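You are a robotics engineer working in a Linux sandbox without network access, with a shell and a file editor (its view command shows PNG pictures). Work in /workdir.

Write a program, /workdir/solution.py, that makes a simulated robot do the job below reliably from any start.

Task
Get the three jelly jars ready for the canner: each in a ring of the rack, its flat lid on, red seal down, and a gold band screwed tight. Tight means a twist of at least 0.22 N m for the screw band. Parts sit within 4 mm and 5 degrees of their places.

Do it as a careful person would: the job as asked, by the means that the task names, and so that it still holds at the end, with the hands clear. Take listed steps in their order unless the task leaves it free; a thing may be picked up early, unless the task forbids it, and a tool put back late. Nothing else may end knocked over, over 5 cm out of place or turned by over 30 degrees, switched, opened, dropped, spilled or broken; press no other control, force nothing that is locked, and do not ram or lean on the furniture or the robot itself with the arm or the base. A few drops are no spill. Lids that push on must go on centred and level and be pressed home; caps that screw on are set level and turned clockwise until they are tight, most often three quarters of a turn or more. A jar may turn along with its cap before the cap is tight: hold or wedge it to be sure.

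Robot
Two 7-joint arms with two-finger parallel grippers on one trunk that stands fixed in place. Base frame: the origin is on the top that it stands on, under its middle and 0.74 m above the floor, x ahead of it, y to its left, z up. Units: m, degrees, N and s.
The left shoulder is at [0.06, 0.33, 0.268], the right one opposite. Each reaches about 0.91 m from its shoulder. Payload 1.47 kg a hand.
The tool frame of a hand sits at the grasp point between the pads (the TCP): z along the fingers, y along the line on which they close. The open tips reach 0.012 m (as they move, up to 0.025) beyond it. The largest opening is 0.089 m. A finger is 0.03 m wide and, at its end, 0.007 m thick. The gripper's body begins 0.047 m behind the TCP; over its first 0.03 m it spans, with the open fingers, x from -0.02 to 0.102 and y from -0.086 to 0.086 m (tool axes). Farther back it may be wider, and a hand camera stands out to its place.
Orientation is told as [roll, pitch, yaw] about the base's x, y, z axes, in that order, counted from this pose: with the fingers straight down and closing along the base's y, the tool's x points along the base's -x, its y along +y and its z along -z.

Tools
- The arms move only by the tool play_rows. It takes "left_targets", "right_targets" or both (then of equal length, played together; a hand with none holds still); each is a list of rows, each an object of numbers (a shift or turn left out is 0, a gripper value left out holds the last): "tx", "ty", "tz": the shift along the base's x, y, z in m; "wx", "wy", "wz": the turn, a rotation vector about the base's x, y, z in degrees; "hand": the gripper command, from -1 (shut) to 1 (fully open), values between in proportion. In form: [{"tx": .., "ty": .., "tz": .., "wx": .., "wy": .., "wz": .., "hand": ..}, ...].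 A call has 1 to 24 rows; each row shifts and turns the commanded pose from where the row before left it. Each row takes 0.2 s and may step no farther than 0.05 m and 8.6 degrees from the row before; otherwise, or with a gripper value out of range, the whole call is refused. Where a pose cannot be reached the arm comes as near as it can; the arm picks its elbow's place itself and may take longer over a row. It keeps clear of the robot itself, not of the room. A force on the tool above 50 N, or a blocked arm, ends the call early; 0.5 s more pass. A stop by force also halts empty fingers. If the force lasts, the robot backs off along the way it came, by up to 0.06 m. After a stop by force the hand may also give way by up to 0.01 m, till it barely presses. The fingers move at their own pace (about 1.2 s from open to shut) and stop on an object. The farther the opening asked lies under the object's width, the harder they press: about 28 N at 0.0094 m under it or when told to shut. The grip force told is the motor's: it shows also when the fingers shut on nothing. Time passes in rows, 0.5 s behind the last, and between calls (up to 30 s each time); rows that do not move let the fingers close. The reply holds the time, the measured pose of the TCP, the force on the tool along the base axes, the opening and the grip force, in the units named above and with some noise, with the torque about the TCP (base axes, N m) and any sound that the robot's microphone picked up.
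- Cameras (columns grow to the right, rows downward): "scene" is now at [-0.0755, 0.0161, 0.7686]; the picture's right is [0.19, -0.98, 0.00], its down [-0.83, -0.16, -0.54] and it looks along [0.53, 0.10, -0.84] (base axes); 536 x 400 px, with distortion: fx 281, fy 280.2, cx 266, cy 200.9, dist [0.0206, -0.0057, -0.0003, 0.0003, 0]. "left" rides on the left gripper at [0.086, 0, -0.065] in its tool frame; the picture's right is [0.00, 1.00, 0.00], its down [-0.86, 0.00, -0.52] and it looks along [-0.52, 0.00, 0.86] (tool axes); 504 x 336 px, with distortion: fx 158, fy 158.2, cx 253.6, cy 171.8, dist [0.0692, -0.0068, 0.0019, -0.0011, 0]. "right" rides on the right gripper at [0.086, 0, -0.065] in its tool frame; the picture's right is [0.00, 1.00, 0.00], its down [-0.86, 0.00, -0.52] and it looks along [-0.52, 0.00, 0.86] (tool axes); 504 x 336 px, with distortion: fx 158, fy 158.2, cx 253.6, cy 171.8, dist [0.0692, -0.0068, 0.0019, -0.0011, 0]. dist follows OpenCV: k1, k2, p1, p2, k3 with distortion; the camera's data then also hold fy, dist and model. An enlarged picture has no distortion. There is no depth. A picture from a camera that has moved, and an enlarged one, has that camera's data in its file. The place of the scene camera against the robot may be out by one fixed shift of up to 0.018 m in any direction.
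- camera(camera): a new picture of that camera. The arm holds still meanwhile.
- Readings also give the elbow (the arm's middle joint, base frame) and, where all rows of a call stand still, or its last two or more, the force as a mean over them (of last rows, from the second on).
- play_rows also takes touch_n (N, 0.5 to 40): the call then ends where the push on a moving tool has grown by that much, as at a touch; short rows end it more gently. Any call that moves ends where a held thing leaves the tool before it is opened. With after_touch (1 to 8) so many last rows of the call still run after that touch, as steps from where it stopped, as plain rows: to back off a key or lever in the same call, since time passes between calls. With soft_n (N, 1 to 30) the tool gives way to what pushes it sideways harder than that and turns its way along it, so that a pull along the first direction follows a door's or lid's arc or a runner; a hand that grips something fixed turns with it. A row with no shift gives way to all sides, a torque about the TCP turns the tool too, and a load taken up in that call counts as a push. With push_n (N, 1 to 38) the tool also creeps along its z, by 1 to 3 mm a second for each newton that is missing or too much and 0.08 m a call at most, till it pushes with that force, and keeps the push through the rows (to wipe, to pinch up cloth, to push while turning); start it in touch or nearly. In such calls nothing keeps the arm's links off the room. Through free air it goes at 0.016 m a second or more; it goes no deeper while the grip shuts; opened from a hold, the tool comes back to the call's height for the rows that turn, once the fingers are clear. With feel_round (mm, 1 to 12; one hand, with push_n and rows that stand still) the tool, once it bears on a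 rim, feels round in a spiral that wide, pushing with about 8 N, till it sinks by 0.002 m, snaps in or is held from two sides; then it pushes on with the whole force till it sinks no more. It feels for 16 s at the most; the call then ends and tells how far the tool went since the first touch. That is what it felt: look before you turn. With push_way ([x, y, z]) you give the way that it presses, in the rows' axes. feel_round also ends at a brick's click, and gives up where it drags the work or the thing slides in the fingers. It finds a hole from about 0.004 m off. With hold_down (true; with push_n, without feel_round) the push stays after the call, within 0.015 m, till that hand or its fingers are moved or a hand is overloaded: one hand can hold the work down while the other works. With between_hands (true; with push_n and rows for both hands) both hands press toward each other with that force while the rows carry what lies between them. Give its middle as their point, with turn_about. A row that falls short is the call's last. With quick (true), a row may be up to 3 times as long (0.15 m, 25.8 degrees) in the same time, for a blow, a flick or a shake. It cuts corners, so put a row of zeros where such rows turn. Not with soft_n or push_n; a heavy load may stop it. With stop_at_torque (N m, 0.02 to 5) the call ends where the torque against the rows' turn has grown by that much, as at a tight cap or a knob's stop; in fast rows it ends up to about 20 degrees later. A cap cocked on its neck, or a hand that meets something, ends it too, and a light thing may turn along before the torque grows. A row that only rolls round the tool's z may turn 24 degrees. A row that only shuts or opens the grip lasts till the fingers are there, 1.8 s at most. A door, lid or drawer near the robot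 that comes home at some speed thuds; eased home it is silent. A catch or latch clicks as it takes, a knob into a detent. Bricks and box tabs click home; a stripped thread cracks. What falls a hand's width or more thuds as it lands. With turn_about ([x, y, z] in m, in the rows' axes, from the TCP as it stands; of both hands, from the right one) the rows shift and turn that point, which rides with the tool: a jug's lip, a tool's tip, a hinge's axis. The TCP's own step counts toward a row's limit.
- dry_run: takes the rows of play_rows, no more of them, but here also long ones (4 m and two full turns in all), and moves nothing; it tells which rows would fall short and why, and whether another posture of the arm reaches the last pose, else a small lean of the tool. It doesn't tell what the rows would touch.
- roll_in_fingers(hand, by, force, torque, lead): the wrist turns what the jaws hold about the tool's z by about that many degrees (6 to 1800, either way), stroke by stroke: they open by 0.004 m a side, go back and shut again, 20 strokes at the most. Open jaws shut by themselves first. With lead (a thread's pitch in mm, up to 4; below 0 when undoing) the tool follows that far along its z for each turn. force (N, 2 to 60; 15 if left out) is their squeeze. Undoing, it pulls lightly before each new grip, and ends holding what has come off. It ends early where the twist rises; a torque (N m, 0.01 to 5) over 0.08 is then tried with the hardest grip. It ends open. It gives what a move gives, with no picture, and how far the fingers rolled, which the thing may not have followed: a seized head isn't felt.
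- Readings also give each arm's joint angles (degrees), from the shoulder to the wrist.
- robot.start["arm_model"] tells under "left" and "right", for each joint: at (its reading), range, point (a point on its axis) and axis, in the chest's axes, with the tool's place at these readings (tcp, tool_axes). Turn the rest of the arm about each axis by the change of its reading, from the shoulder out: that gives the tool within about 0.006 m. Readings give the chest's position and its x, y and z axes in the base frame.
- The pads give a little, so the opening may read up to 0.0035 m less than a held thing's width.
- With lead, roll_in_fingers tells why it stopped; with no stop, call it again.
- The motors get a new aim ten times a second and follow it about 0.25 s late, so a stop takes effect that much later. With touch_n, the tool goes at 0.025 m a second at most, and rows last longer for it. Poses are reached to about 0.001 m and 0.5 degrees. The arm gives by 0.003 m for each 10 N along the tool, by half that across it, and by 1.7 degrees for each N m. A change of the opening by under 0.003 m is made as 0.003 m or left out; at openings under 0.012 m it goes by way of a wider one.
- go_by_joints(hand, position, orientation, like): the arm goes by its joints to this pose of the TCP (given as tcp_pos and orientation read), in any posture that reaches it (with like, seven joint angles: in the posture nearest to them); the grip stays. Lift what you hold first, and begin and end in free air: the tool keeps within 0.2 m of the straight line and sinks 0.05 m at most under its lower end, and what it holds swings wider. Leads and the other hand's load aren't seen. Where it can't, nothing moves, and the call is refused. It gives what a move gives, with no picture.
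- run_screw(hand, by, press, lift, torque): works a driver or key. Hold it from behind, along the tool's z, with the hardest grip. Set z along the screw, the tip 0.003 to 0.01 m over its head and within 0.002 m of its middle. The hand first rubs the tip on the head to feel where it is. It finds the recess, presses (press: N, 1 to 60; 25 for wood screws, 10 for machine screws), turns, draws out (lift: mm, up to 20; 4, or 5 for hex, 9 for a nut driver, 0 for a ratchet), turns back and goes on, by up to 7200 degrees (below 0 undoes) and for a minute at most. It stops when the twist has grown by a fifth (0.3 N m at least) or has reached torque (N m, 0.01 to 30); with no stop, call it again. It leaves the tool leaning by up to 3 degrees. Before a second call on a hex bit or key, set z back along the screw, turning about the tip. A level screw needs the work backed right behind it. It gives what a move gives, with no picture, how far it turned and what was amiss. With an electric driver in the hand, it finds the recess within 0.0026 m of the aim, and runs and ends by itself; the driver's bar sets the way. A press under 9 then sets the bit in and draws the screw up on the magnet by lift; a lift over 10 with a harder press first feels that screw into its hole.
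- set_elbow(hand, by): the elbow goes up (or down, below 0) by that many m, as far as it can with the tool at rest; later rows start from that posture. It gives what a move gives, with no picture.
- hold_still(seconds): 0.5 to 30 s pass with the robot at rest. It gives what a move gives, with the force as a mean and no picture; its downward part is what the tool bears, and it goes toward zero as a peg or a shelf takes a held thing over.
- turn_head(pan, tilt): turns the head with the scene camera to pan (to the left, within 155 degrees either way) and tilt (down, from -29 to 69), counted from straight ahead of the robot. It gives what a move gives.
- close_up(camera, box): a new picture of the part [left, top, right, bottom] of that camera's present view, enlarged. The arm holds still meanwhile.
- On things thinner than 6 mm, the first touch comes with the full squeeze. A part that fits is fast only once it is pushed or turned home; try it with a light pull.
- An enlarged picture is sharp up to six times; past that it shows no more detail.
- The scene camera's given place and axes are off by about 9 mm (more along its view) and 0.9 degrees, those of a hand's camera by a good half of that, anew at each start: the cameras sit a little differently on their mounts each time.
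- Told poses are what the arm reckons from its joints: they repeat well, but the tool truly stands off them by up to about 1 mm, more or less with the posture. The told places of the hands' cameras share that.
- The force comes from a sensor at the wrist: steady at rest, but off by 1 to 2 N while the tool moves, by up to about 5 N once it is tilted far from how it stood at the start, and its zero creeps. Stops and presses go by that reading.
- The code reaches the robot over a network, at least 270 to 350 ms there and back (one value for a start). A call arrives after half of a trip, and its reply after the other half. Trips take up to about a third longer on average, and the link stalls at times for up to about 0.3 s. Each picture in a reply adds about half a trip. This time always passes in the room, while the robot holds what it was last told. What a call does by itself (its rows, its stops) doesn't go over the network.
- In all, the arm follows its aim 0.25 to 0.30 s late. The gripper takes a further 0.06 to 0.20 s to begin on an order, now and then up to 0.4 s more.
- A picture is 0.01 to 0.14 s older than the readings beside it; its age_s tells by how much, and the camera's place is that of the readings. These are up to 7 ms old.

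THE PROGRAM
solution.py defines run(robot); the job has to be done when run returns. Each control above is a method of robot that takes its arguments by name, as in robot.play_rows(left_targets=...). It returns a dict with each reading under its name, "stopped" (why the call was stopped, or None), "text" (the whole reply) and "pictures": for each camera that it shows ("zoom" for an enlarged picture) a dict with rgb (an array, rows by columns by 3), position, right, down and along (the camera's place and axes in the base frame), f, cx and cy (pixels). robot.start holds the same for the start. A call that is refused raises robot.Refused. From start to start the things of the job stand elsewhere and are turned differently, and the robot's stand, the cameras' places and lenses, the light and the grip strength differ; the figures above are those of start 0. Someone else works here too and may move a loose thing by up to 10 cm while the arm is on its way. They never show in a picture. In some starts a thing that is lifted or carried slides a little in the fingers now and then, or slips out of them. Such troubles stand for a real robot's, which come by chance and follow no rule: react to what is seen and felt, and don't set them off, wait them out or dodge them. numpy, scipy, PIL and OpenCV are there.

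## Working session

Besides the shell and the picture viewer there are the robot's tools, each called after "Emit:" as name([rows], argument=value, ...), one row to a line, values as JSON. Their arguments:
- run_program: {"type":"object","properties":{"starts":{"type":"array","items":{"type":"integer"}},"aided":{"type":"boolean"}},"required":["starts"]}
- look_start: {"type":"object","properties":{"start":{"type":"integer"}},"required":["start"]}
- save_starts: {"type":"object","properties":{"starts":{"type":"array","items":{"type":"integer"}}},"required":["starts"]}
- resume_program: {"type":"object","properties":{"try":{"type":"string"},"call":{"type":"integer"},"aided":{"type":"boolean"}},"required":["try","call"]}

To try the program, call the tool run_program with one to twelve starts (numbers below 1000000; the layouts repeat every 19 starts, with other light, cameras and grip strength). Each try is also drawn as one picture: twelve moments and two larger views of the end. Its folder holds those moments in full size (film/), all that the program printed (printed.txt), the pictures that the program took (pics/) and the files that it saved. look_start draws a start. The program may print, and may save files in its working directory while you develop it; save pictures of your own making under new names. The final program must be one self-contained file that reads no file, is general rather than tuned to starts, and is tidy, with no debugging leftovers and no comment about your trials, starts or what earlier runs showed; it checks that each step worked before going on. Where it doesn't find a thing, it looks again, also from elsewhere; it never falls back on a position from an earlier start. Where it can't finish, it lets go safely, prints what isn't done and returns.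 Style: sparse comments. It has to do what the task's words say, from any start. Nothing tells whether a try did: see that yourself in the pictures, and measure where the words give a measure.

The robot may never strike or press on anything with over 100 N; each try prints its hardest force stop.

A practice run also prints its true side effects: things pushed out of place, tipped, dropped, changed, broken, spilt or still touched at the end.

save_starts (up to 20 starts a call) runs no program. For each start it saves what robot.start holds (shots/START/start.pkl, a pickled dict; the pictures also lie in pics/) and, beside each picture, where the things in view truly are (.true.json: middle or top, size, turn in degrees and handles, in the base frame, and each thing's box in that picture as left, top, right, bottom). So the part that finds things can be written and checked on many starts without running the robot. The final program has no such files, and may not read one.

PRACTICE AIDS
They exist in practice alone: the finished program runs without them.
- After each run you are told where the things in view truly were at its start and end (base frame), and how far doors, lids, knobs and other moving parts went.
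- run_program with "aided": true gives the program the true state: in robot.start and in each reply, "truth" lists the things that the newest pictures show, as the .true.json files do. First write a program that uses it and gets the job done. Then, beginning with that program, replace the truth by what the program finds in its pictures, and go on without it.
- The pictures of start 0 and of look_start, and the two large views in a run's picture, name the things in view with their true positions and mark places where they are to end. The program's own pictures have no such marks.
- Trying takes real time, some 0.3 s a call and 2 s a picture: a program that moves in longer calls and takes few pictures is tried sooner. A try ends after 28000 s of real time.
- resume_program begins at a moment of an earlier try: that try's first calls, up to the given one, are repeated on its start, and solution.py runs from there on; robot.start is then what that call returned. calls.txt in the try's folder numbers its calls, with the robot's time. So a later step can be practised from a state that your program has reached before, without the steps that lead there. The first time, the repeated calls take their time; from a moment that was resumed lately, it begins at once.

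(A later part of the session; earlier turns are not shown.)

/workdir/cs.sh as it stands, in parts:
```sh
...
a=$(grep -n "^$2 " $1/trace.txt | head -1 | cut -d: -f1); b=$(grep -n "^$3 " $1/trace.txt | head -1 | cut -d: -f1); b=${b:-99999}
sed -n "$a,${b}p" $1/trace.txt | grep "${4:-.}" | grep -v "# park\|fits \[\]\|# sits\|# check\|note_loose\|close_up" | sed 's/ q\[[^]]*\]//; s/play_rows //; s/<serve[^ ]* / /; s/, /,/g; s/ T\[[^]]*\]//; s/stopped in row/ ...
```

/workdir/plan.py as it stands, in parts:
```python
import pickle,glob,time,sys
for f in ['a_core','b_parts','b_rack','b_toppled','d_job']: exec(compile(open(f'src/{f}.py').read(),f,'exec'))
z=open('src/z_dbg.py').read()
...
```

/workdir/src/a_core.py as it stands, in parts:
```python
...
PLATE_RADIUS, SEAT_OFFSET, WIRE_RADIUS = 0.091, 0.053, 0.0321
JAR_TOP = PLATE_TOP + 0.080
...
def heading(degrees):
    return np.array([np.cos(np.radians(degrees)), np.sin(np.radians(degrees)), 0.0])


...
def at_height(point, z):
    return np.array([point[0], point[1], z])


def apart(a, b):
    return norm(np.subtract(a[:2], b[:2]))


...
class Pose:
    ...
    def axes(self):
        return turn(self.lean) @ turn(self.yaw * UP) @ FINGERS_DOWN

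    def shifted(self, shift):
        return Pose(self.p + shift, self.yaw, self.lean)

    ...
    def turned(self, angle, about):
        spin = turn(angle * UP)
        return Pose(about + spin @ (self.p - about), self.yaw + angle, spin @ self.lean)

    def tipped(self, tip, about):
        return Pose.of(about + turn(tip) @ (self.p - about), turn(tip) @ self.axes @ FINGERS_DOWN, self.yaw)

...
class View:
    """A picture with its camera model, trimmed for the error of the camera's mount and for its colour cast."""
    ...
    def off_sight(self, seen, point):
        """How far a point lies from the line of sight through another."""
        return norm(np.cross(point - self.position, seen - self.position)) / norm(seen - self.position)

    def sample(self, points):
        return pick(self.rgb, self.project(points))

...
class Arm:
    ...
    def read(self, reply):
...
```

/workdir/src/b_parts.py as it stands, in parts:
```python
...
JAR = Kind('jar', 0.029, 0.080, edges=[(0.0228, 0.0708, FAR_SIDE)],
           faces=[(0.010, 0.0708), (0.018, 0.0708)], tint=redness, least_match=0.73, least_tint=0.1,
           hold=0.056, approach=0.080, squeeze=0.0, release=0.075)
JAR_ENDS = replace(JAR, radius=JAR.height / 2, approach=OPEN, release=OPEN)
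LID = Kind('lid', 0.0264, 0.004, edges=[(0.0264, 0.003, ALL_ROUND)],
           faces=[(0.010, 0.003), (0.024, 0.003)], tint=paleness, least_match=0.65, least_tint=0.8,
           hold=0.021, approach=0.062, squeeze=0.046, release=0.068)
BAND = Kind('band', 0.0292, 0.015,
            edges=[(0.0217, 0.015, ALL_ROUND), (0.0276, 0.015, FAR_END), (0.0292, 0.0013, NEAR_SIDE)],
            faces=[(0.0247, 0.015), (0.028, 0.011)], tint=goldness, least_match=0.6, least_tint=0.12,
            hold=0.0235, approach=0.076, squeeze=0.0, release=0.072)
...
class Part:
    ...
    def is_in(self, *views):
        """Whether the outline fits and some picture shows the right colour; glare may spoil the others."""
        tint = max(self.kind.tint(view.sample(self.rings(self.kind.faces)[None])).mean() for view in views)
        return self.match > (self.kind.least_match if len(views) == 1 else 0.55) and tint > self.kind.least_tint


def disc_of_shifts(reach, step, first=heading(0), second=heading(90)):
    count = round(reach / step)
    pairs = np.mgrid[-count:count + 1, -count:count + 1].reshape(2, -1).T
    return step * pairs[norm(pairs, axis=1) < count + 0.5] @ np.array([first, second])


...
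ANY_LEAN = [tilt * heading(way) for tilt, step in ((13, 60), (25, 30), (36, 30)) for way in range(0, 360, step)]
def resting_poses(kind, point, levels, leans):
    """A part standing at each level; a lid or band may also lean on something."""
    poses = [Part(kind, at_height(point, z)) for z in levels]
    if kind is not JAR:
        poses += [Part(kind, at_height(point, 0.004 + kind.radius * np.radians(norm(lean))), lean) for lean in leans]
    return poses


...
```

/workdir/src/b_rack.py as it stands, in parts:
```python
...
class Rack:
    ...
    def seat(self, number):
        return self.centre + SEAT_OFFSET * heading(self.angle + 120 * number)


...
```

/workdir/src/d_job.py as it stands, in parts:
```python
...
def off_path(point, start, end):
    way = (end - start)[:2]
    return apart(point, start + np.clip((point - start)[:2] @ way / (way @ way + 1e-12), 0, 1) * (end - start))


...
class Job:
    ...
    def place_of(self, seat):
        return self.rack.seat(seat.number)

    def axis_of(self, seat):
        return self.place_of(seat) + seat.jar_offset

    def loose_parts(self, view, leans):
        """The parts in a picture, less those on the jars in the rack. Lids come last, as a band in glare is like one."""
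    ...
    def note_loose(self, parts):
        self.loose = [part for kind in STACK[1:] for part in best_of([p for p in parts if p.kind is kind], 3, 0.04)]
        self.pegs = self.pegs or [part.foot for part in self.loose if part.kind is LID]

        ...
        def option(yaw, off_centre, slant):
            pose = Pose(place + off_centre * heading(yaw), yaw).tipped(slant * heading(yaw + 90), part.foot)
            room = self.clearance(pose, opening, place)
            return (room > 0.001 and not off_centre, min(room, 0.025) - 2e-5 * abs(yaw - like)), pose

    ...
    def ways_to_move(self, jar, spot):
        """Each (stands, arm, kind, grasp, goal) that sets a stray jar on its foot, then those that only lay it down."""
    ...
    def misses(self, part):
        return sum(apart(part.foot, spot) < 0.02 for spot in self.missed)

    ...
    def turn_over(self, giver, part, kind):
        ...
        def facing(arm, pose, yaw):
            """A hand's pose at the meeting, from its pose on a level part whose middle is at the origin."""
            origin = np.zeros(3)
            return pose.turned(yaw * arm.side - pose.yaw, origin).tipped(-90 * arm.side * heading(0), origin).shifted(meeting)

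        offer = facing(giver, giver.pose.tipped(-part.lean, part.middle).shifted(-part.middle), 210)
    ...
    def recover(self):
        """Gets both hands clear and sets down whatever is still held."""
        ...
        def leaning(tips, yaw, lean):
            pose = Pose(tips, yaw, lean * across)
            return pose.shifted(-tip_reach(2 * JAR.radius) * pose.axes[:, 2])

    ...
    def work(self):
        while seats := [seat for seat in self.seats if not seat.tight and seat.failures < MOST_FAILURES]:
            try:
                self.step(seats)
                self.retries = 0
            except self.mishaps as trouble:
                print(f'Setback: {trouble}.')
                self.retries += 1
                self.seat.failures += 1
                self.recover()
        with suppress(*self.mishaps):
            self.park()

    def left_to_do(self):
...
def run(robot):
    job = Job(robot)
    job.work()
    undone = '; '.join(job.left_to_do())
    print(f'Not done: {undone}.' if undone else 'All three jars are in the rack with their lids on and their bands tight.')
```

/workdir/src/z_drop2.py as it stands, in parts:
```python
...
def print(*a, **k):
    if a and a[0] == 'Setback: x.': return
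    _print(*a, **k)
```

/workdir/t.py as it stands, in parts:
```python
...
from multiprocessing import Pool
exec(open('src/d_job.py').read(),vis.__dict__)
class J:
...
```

```bash
cd /workdir; sed -n 848,864p runs/042_start53/trace.txt | sed 's/ q\[[^]]*\]//; s/play_rows //; s/ T\[[^]]*\]//' | cut -c1-220
```

```text
369 move<reach<swing<fetch {} t701.2 l [0.4285, 0.0722, 0.19] [0.0, -0.4, -119.5] F[0.1, 0.0, 0.3] w0.0724 g0.0  
        jar [0.428, 0.071, 0.06] y-24.0 t0 | lid [0.428, 0.071, 0.1] y31.0 t0
370 go_by_joints swing<fetch<serve<step  t704.3 l [0.3697, 0.3927, 0.1902] [0.1, -0.2, 150.0] F[0.3, 0.1, 0.5] w0.0724 g0.0  
        band [0.378, 0.399, 0.008] y-84.0 t0
371 move<reach<hover<fetch {'touch_n': 8} t706.8 l [0.3701, 0.3922, 0.1595] [-0.2, 0.2, 150.1] F[0.0, 0.0, 0.4] w0.0765 g0.1  
        band [0.378, 0.399, 0.008] y-84.0 t0
372 close_up look<fetch<serve<step 
   # fits [<band [378.7, 399.3, 1.0] lean[-0.0, -0.8] m0.89> <band^ [385.6, 395.2, 12.9] lean[16.8, -5.6] m0.73>]
   # pose_for left -> <pose [378.6, 399.3, 24.5] yaw95 lean[0.0, 0.0]>
373 move<reach<travel<hover {} t712.7 l [0.3787, 0.3991, 0.16] [0.0, 0.1, 94.9] F[0.0, 0.1, 0.1] w0.0765 g0.1  
        band [0.378, 0.399, 0.008] y-84.0 t0
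374 move<reach<hover<fetch {'touch_n': 8} t718.2 l [0.3791, 0.3994, 0.0564] [0.0, 0.1, 94.9] F[0.1, -0.2, 0.4] w0.0765 g0.0  
375 close_up look<fetch<serve<step 
   # fits []
   # fetch TROUBLE a band is no longer where it was seen
   # serve TROUBLE a band is no longer where it was seen
376 move<back_off<recover {} t721.2 l [0.3785, 0.3992, 0.1602] [0.0, 0.1, 94.9] F[-0.1, 0.1, 0.2] w0.0765 g0.0  
```

```bash
cd /workdir; cat src/z_drop2.py src/z_stop.py src/y_stop.py; python3 - <<'P'
p='src/d_job.py'; s=open(p).read()
s=s.replace('''                self.seat.failures += 1
                self.recover()
''','''                self.seat.failures += 1
                with suppress(*self.mishaps):
                    self.recover()
''')
open(p,'w').write(s)
P
./build.sh a_core.py b_parts.py b_rack.py b_toppled.py d_job.py; python3 - <<'P'
import ast,re,collections
s=open('/workdir/solution.py').read(); t=ast.parse(s)
words=collections.Counter(re.findall(r'[A-Za-z_][A-Za-z_0-9]*',s))
names=set()
for n in ast.walk(t):
    if isinstance(n,(ast.FunctionDef,ast.ClassDef)): names.add(n.name)
    if isinstance(n,ast.Name) and isinstance(n.ctx,ast.Store): names.add(n.id)
    if isinstance(n,ast.Attribute) and isinstance(n.ctx,ast.Store): names.add(n.attr)
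    if isinstance(n,ast.arg): names.add(n.arg)
    if isinstance(n,ast.alias): names.add((n.asname or n.name))
print([n for n in names if words[n]<2]); print(len(s.split('\n')), max(map(len,s.split('\n'))))
P
```

```text
_carry = Job.carry
_drops = {}
def _dropper(self, arm, kind, goal, over):
    import random
    if 'rng' not in _drops: _drops['rng'] = random.Random(int(abs(self.head_trim[0][0]) * 1e7) + SEED)
    rng = _drops['rng']; key = (kind.name, self.seat.number)
    if kind.name in DROP and key not in _drops and apart(goal, self.rack.centre) < 0.07:
        _drops[key] = 1
        before = [t['centre'] for t in SPY.truth if kind.name in t['name'] and apart(t['centre'], arm.pose.p) > 0.02]
        arm.reach(arm.pose.raised_to(over + kind.hold), step=0.02, within=0.003)
        share = rng.uniform(*SHARE); way = at_height(goal - arm.pose.p, 0)
        lean = rng.uniform(*LEAN) * heading(rng.uniform(0, 360))
        arm.reach(Pose(arm.pose.p + share * way - 0.02 * way / norm(way), arm.pose.yaw, lean), step=0.02, within=0.003)
        arm.move(arm.pose.shifted(0.04 * way / norm(way)), step=0.012, opening=0.075)
        arm.read(self.robot.hold_still(seconds=2)); arm.carrying = None
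        self.park(); self.scene(MIDDLE, 0.36)
        t = [t for t in SPY.truth if kind.name in t['name'] and all(norm(np.subtract(t['centre'], u)) > 0.004 for u in before)]
        t = [(u['centre'], u['tilt']) for u in t if u['tilt'] or abs(u['centre'][2] - 0.1) > 0.008 and abs(u['centre'][2] - 0.03) > 0.001]
        print('drop', kind.name, *t, SPY.n)
        self.seat.failures -= 1
        raise Trouble('x')
    return _carry(self, arm, kind, goal, over)
Job.carry = _dropper
_step3 = Job.step
def _giveup(self, seats):
    if self.retries > 5 or len(seats) < 3: print('GIVE UP'); raise KeyboardInterrupt
    return _step3(self, seats)
Job.step = _giveup
_print = print
def print(*a, **k):
    if a and a[0] == 'Setback: x.': return
    _print(*a, **k)
_step2 = Job.step
def _stopper(self, seats):
    if all(s.has(STOP_AT) for s in self.seats): raise KeyboardInterrupt
    return _step2(self, seats)
Job.step = _stopper
_run2 = run
def run(robot):
    with suppress(KeyboardInterrupt): _run2(robot)
STOP_AT = LID; DROP = ('lid',); SHARE = (0.0, 0.6); LEAN = (0, 12); SEED = 2
[]
1335 129
```

```bash
cd /workdir; echo "STOP_AT = BAND; DROP = ('band',); SHARE = (0.0, 0.9); LEAN = (0, 12); SEED = 3" > src/y_stop.py; ./build.sh a_core.py b_parts.py b_rack.py b_toppled.py d_job.py y_stop.py z_dbg.py z_stop.py z_drop2.py
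```

```text
(no output)
```

Emit:
run_program(starts=[62,63,64,65,66], aided=true)

```text
start 62: the program ran to its end; ended at 1166 s after 577 calls; force stops 0; side effects: none; picture: runs/043_start62/film.png
truly, at the start (base frame, m): jelly jar middle [0.353, -0.124, 0.052], turned -65.0 degrees; flat lid middle [0.485, 0.175, 0.03], turned 90.0 degrees; jelly jar middle [0.312, -0.262, 0.052], turned 141.0 degrees; flat lid middle [0.485, 0.243, 0.03], turned 90.0 degrees; jelly jar middle [0.45, -0.218, 0.052], turned -169.0 degrees; flat lid middle [0.485, 0.311, 0.03], turned 90.0 degrees; screw band middle [0.585, 0.115, 0.018], turned 45.0 degrees; screw band middle [0.296, 0.296, 0.02], turned -75.0 degrees; screw band middle [0.396, 0.349, 0.02], turned -129.0 degrees; canning rack middle [0.4, 0.025, 0.03], turned 90.0 degrees; parts board middle [0.43, 0.025, 0.014], turned 90.0 degrees; leaflet middle [0.167, 0.019, 0.133], turned 91.0 degrees
truly, at the end (base frame, m): jelly jar middle [0.427, 0.072, 0.06], turned -66.0 degrees; flat lid middle [0.427, -0.019, 0.1], turned 32.0 degrees; jelly jar middle [0.427, -0.019, 0.06], turned 154.0 degrees; flat lid middle [0.348, 0.026, 0.1], turned 92.0 degrees; jelly jar middle [0.348, 0.026, 0.06], turned 173.0 degrees; flat lid middle [0.427, 0.072, 0.1], turned 31.0 degrees; screw band middle [0.427, -0.019, 0.096], turned -4.0 degrees; screw band middle [0.26, 0.042, 0.033], turned -48.0 degrees; screw band middle [0.348, 0.026, 0.096], turned 26.0 degrees; canning rack middle [0.4, 0.026, 0.03], turned 90.0 degrees; parts board middle [0.43, 0.025, 0.014], turned 90.0 degrees; leaflet middle [0.167, 0.019, 0.133], turned 91.0 degrees
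Setback: a jar is no longer where it was seen.
drop band ([0.532, -0.048, 0.02], 0) 227
drop band ([0.261, 0.042, 0.033], 128) 305
Setback: no loose band can be found.
Setback: no loose band can be found.
Setback: no loose band can be found.
Setback: no loose band can be found.
Setback: no loose band can be found.
Setback: no loose band can be found.
GIVE UP

start 63: the program ran to its end; ended at 1271 s after 626 calls; force stops 0; side effects: none; picture: runs/043_start63/film.png
truly, at the start (base frame, m): jelly jar middle [0.36, -0.135, 0.052], turned 78.0 degrees; flat lid middle [0.485, 0.175, 0.03], turned 90.0 degrees; jelly jar middle [0.368, -0.259, 0.052], turned 130.0 degrees; flat lid middle [0.485, 0.243, 0.03], turned 90.0 degrees; jelly jar middle [0.485, -0.167, 0.052], turned -136.0 degrees; flat lid middle [0.485, 0.311, 0.03], turned 90.0 degrees; screw band middle [0.385, 0.175, 0.02], turned 90.0 degrees; screw band middle [0.385, 0.243, 0.02], turned 90.0 degrees; screw band middle [0.526, 0.4, 0.008], turned -47.0 degrees; canning rack middle [0.4, 0.025, 0.03], turned 90.0 degrees; parts board middle [0.43, 0.025, 0.014], turned 90.0 degrees; leaflet middle [0.158, 0.006, 0.133], turned 91.0 degrees
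truly, at the end (base frame, m): jelly jar middle [0.428, 0.07, 0.06], turned 78.0 degrees; flat lid middle [0.426, -0.023, 0.1], turned 28.0 degrees; jelly jar middle [0.426, -0.023, 0.06], turned 80.0 degrees; flat lid middle [0.349, 0.024, 0.1], turned 91.0 degrees; jelly jar middle [0.349, 0.024, 0.06], turned 153.0 degrees; flat lid middle [0.428, 0.07, 0.1], turned 46.0 degrees; screw band middle [0.389, 0.009, 0.049], turned -127.0 degrees; screw band middle [0.426, -0.023, 0.096], turned -169.0 degrees; screw band middle [0.349, 0.024, 0.096], turned 90.0 degrees; canning rack middle [0.401, 0.024, 0.03], turned 90.0 degrees; parts board middle [0.43, 0.025, 0.014], turned 90.0 degrees; leaflet middle [0.158, 0.006, 0.133], turned 91.0 degrees
Setback: the right arm was stopped: stopped in row 11 (right hand): the held thing left the tool; the commanded pose is now the measured one.
Setback: a jar is no longer where it was seen.
Setback: the fingers missed a jar.
drop band ([0.389, 0.01, 0.049], 90) 272
drop band ([0.495, 0.318, 0.021], 3) 353
Setback: no loose band can be found.
Setback: no loose band can be found.
Setback: no loose band can be found.
Setback: no loose band can be found.
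Setback: no loose band can be found.
Setback: no loose band can be found.
GIVE UP

start 64: the program ran to its end; ended at 994 s after 486 calls; force stops 0; side effects: none; picture: runs/043_start64/film.png
truly, at the start (base frame, m): jelly jar middle [0.335, -0.133, 0.052], turned 151.0 degrees; flat lid middle [0.485, 0.175, 0.03], turned 90.0 degrees; jelly jar middle [0.393, -0.228, 0.052], turned -178.0 degrees; flat lid middle [0.485, 0.243, 0.03], turned 90.0 degrees; jelly jar middle [0.491, -0.155, 0.052], turned -108.0 degrees; flat lid middle [0.485, 0.311, 0.03], turned 90.0 degrees; screw band middle [0.577, 0.096, 0.02], turned -21.0 degrees; screw band middle [0.306, 0.302, 0.02], turned -158.0 degrees; screw band middle [0.486, 0.409, 0.008], turned -18.0 degrees; canning rack middle [0.4, 0.025, 0.03], turned 90.0 degrees; parts board middle [0.43, 0.025, 0.014], turned 90.0 degrees; leaflet middle [0.17, 0.025, 0.133], turned 90.0 degrees
truly, at the end (base frame, m): jelly jar middle [0.427, 0.072, 0.06], turned 83.0 degrees; flat lid middle [0.426, -0.021, 0.1], turned 32.0 degrees; jelly jar middle [0.425, -0.021, 0.06], turned 35.0 degrees; flat lid middle [0.346, 0.028, 0.1], turned 92.0 degrees; jelly jar middle [0.347, 0.027, 0.06], turned -177.0 degrees; flat lid middle [0.427, 0.072, 0.1], turned -32.0 degrees; screw band middle [0.425, -0.021, 0.096], turned 128.0 degrees; screw band middle [0.347, 0.027, 0.096], turned -143.0 degrees; screw band middle [0.427, 0.072, 0.096], turned -168.0 degrees; canning rack middle [0.4, 0.026, 0.03], turned 90.0 degrees; parts board middle [0.43, 0.025, 0.014], turned 90.0 degrees; leaflet middle [0.17, 0.025, 0.133], turned 90.0 degrees
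drop band ([0.498, 0.036, 0.025], 11) 203
drop band ([0.331, 0.115, 0.024], 171) 297
Setback: a band had to be turned over.
drop band ([0.459, 0.244, 0.028], 17) 417

start 65: the program ran to its end; ended at 901 s after 463 calls; force stops 0; side effects: none; picture: runs/043_start65/film.png
truly, at the start (base frame, m): jelly jar middle [0.533, -0.08, 0.052], turned 92.0 degrees; flat lid middle [0.485, 0.175, 0.03], turned 90.0 degrees; jelly jar middle [0.392, -0.274, 0.052], turned 145.0 degrees; flat lid middle [0.485, 0.243, 0.03], turned 90.0 degrees; jelly jar middle [0.432, -0.118, 0.052], turned -5.0 degrees; flat lid middle [0.485, 0.311, 0.03], turned 90.0 degrees; screw band middle [0.385, 0.175, 0.02], turned 90.0 degrees; screw band middle [0.382, 0.406, 0.008], turned -137.0 degrees; screw band middle [0.303, 0.319, 0.02], turned -3.0 degrees; canning rack middle [0.4, 0.025, 0.03], turned 90.0 degrees; parts board middle [0.43, 0.025, 0.014], turned 90.0 degrees; leaflet middle [0.162, 0.028, 0.133], turned 90.0 degrees
truly, at the end (base frame, m): jelly jar middle [0.427, 0.069, 0.06], turned 23.0 degrees; flat lid middle [0.426, -0.023, 0.1], turned 33.0 degrees; jelly jar middle [0.426, -0.023, 0.06], turned 155.0 degrees; flat lid middle [0.347, 0.023, 0.1], turned 95.0 degrees; jelly jar middle [0.347, 0.023, 0.06], turned -19.0 degrees; flat lid middle [0.427, 0.069, 0.1], turned -39.0 degrees; screw band middle [0.426, -0.023, 0.096], turned 140.0 degrees; screw band middle [0.427, 0.069, 0.096], turned 62.0 degrees; screw band middle [0.347, 0.023, 0.096], turned -121.0 degrees; canning rack middle [0.4, 0.024, 0.03], turned 90.0 degrees; parts board middle [0.43, 0.025, 0.014], turned 90.0 degrees; leaflet middle [0.162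, 0.028, 0.133], turned 90.0 degrees
Setback: a jar is no longer where it was seen.
drop band ([0.397, 0.131, 0.024], 10) 216
drop band ([0.333, 0.094, 0.025], 12) 310
drop band ([0.425, 0.142, 0.02], 0) 407

start 66: the program ran to its end; ended at 1219 s after 588 calls; force stops 0; side effects: jelly band on the floor; picture: runs/043_start66/film.png
truly, at the start (base frame, m): jelly jar middle [0.301, -0.282, 0.052], turned 166.0 degrees; flat lid middle [0.485, 0.175, 0.03], turned 90.0 degrees; jelly jar middle [0.409, -0.284, 0.052], turned 76.0 degrees; flat lid middle [0.485, 0.243, 0.03], turned 90.0 degrees; jelly jar middle [0.514, -0.172, 0.052], turned -19.0 degrees; flat lid middle [0.485, 0.311, 0.03], turned 90.0 degrees; screw band middle [0.587, -0.073, 0.018], turned 109.0 degrees; screw band middle [0.363, 0.216, 0.02], turned -74.0 degrees; screw band middle [0.456, 0.397, 0.008], turned -90.0 degrees; canning rack middle [0.4, 0.025, 0.03], turned 90.0 degrees; parts board middle [0.43, 0.025, 0.014], turned 90.0 degrees; leaflet middle [0.163, 0.007, 0.133], turned 92.0 degrees
truly, at the end (base frame, m): 
Setback: a band is no longer where it was seen.
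drop band ([0.476, -0.072, 0.02], 0) 233
drop band ([0.358, 0.116, 0.025], 11) 313
drop band 410
Setback: no loose band can be found.
Setback: no loose band can be found.
Setback: no loose band can be found.
Setback: no loose band can be found.
Setback: no loose band can be found.
GIVE UP
```

```bash
cd /workdir; cp src/*.py src_bak5/; for f in a_core b_parts b_rack b_toppled d_job; do awk -v f=$f 'length($0)>120 {print f":"NR":"$0}' src/$f.py; done
```

```text
b_parts:166:    found = np.split(weights * np.exp(-(gaps(x) / 0.0003) ** 2), np.cumsum([len(mark[4]) for mark in marks[:-1]], dtype=int))
b_parts:175:    return sorted((fit for fit in fits if fit.is_in(view, *earlier)), key=lambda fit: 0.001 * norm(fit.lean) - fit.match)
b_rack:79:    greys = np.vstack([View(view.picture, error).sample(rack.centre + disc_of_shifts(0.08, 0.004)[None])[0] for view in views])
b_toppled:34:                               * 1000 * ((first - view.position) @ view.axes[2]) / view.focal[0] for view, patch in sights])
b_toppled:38:    fits = [least_squares(miss, np.r_[first, lean[:2]], loss='soft_l1', x_scale=[0.01] * 3 + [0.3] * 2) for lean in leans]
d_job:120:        """The parts in a picture, less those on the jars in the rack. Lids come last, as a band in glare is like one."""
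d_job:124:                     if part.foot[0] > self.board.leaflet and all(view.off_sight(part.face, top) > 0.02 for top in taken)]
d_job:138:        while not any(part.kind is kind and self.misses(part) < 2 for part in self.loose) and (seen := next(views, None)):
d_job:189:            guesses, shifts, freedom = [guess], np.outer(np.arange(-0.003, 0.015, 0.0005), axes[:, 2]), dict(shift=0.0002)
d_job:212:        """The pose that holds a part with the most room round the hand. A leaning part is taken where its rim is level."""
d_job:230:        options = sorted((option(yaw, *way) for yaw in yaws for way in ways), key=lambda option: option[0], reverse=True)
d_job:240:        gaps = [norm((grid - centre)[:, :2], axis=1) - radius for centre, radius in things + [(self.rack.centre, PLATE_RADIUS)]]
d_job:261:            options += [(kind, poses, (90 - tilt) * hinges[0], False) for kind, poses in ((JAR, across), (JAR_ENDS, by_ends))]
d_job:282:        return any(apart(jar, start) > 0.02 and off_path(jar, start, end) < min(0.07, apart(jar, start) - 0.001) for jar in jars)
d_job:393:            return pose.turned(yaw * arm.side - pose.yaw, origin).tipped(-90 * arm.side * heading(0), origin).shifted(meeting)
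d_job:428:            ways = list(islice(self.ways_to_move(jar, spot), 0 if upright and self.retries > 2 else 1 + self.retries // 2))
d_job:488:                guesses = [pose for way_up in kind.ways_up for pose in resting_poses(way_up, part.foot, levels, ANY_LEAN)]
d_job:496:            aim = {JAR: self.place_of(seat), LID: self.axis_of(seat), BAND: self.axis_of(seat) + 0.7 * seat.lid_offset}[kind]
d_job:554:        first = leaning(at_height(axis, JAR_TOP - 0.007), way + 180 * holder.side + 360 * turner.side, -30).turned(10, axis)
d_job:620:    print(f'Not done: {undone}.' if undone else 'All three jars are in the rack with their lids on and their bands tight.')
```

```bash
cd /workdir; python3 - <<'P'
def sub(f, pairs):
    p=f'src/{f}.py'; s=open(p).read()
    for a,b in pairs:
        assert s.count(a)==1,(f,a,s.count(a)); s=s.replace(a,b)
    open(p,'w').write(s)
sub('b_parts',[
('''    found = np.split(weights * np.exp(-(gaps(x) / 0.0003) ** 2), np.cumsum([len(mark[4]) for mark in marks[:-1]], dtype=int))
    fitted.match = min(map(np.mean, found))
''','''    found = weights * np.exp(-(gaps(x) / 0.0003) ** 2)
    borders = np.cumsum([len(mark[4]) for mark in marks[:-1]], dtype=int)
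    fitted.match = min(map(np.mean, np.split(found, borders)))
'''),
('''    return sorted((fit for fit in fits if fit.is_in(view, *earlier)), key=lambda fit: 0.001 * norm(fit.lean) - fit.match)
''','''    fits = [fit for fit in fits if fit.is_in(view, *earlier)]
    return sorted(fits, key=lambda fit: 0.001 * norm(fit.lean) - fit.match)
''')])
sub('b_rack',[
('''    greys = np.vstack([View(view.picture, error).sample(rack.centre + disc_of_shifts(0.08, 0.004)[None])[0] for view in views])
''','''    plate = rack.centre + disc_of_shifts(0.08, 0.004)[None]
    greys = np.vstack([View(view.picture, error).sample(plate)[0] for view in views])
''')])
sub('b_toppled',[
('''                               * 1000 * ((first - view.position) @ view.axes[2]) / view.focal[0] for view, patch in sights])
''','''                               * 1000 * ((first - view.position) @ view.axes[2]) / view.focal[0]
                               for view, patch in sights])
'''),
('''    fits = [least_squares(miss, np.r_[first, lean[:2]], loss='soft_l1', x_scale=[0.01] * 3 + [0.3] * 2) for lean in leans]
''','''    fits = [least_squares(miss, np.r_[first, lean[:2]], loss='soft_l1', x_scale=[0.01] * 3 + [0.3] * 2)
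            for lean in leans]
''')])
sub('d_job',[
('''"""The parts in a picture, less those on the jars in the rack. Lids come last, as a band in glare is like one."""''',
 '''"""The parts in a picture, less those in the rack. Lids come last, as a band in glare looks like one."""'''),
('''                     if part.foot[0] > self.board.leaflet and all(view.off_sight(part.face, top) > 0.02 for top in taken)]
''','''                     if part.foot[0] > self.board.leaflet
                     and all(view.off_sight(part.face, top) > 0.02 for top in taken)]
'''),
('''        while not any(part.kind is kind and self.misses(part) < 2 for part in self.loose) and (seen := next(views, None)):
            self.note_loose(self.loose + self.loose_parts(seen[0], ANY_LEAN))
''','''        while not any(part.kind is kind and self.misses(part) < 2 for part in self.loose):
            if (seen := next(views, None)) is None:
                return
            self.note_loose(self.loose + self.loose_parts(seen[0], ANY_LEAN))
'''),
('''            guesses, shifts, freedom = [guess], np.outer(np.arange(-0.003, 0.015, 0.0005), axes[:, 2]), dict(shift=0.0002)
''','''            guesses = [guess]
            shifts, freedom = np.outer(np.arange(-0.003, 0.015, 0.0005), axes[:, 2]), dict(shift=0.0002)
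'''),
('''"""The pose that holds a part with the most room round the hand. A leaning part is taken where its rim is level."""''',
 '''"""The grasp with the most room round the hand. A leaning part is taken where its rim is level."""'''),
('''        options = sorted((option(yaw, *way) for yaw in yaws for way in ways), key=lambda option: option[0], reverse=True)
        for _, pose in options[:20]:
''','''        options = [option(yaw, *way) for yaw in yaws for way in ways]
        for _, pose in sorted(options, key=lambda option: option[0], reverse=True)[:20]:
'''),
('''        gaps = [norm((grid - centre)[:, :2], axis=1) - radius for centre, radius in things + [(self.rack.centre, PLATE_RADIUS)]]
''','''        things.append((self.rack.centre, PLATE_RADIUS))
        gaps = [norm((grid - centre)[:, :2], axis=1) - radius for centre, radius in things]
'''),
('''            options += [(kind, poses, (90 - tilt) * hinges[0], False) for kind, poses in ((JAR, across), (JAR_ENDS, by_ends))]
''','''            flat = (90 - tilt) * hinges[0]
            options += [(JAR, across, flat, False), (JAR_ENDS, by_ends, flat, False)]
'''),
('''        return any(apart(jar, start) > 0.02 and off_path(jar, start, end) < min(0.07, apart(jar, start) - 0.001) for jar in jars)
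''','''        return any(off_path(jar, start, end) < min(0.07, apart(jar, start) - 0.001)
                   for jar in jars if apart(jar, start) > 0.02)
'''),
('''            origin = np.zeros(3)
            return pose.turned(yaw * arm.side - pose.yaw, origin).tipped(-90 * arm.side * heading(0), origin).shifted(meeting)
''','''            pose = pose.turned(yaw * arm.side - pose.yaw, np.zeros(3))
            return pose.tipped(-90 * arm.side * heading(0), np.zeros(3)).shifted(meeting)
'''),
('''            ways = list(islice(self.ways_to_move(jar, spot), 0 if upright and self.retries > 2 else 1 + self.retries // 2))
''','''            count = 0 if upright and self.retries > 2 else 1 + self.retries // 2
            ways = list(islice(self.ways_to_move(jar, spot), count))
'''),
('''                guesses = [pose for way_up in kind.ways_up for pose in resting_poses(way_up, part.foot, levels, ANY_LEAN)]
''','''                guesses = [pose for way_up in kind.ways_up
                           for pose in resting_poses(way_up, part.foot, levels, ANY_LEAN)]
'''),
('''            aim = {JAR: self.place_of(seat), LID: self.axis_of(seat), BAND: self.axis_of(seat) + 0.7 * seat.lid_offset}[kind]
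''','''            aim = self.place_of(seat) if kind is JAR else self.axis_of(seat) + 0.7 * seat.lid_offset * (kind is BAND)
'''),
('''        first = leaning(at_height(axis, JAR_TOP - 0.007), way + 180 * holder.side + 360 * turner.side, -30).turned(10, axis)
''','''        first = leaning(at_height(axis, JAR_TOP - 0.007), way + 180 * holder.side + 360 * turner.side, -30)
        first = first.turned(10, axis)
'''),
('''    undone = '; '.join(job.left_to_do())
    print(f'Not done: {undone}.' if undone else 'All three jars are in the rack with their lids on and their bands tight.')
''','''    if undone := '; '.join(job.left_to_do()):
        print(f'Not done: {undone}.')
    else:
        print('All three jars are in the rack with their lids on and their bands tight.')
''')])
P
./build.sh a_core.py b_parts.py b_rack.py b_toppled.py d_job.py z_dbg.py; python3 -c "
import importlib.util as u; s=u.spec_from_file_location('s','solution.py'); m=u.module_from_spec(s); s.loader.exec_module(m); print('ok')"; grep -n "#" src/a_core.py src/b_*.py src/d_job.py | cut -c1-170
```

```text
ok
src/a_core.py:14:# Dimensions in m. Heights count from the top that the robot stands on.
src/b_parts.py:16:# Where on a circle an edge shows, as a range of the cosine between the wall's normal and the way to the camera.
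src/d_job.py:58:    # Looking
src/d_job.py:197:    # Planning
src/d_job.py:225:            # The rim of an upturned lid lies so low that only the corners of the fingers get hold of it.
src/d_job.py:309:    # Handling
src/d_job.py:458:    # The steps of the job
```

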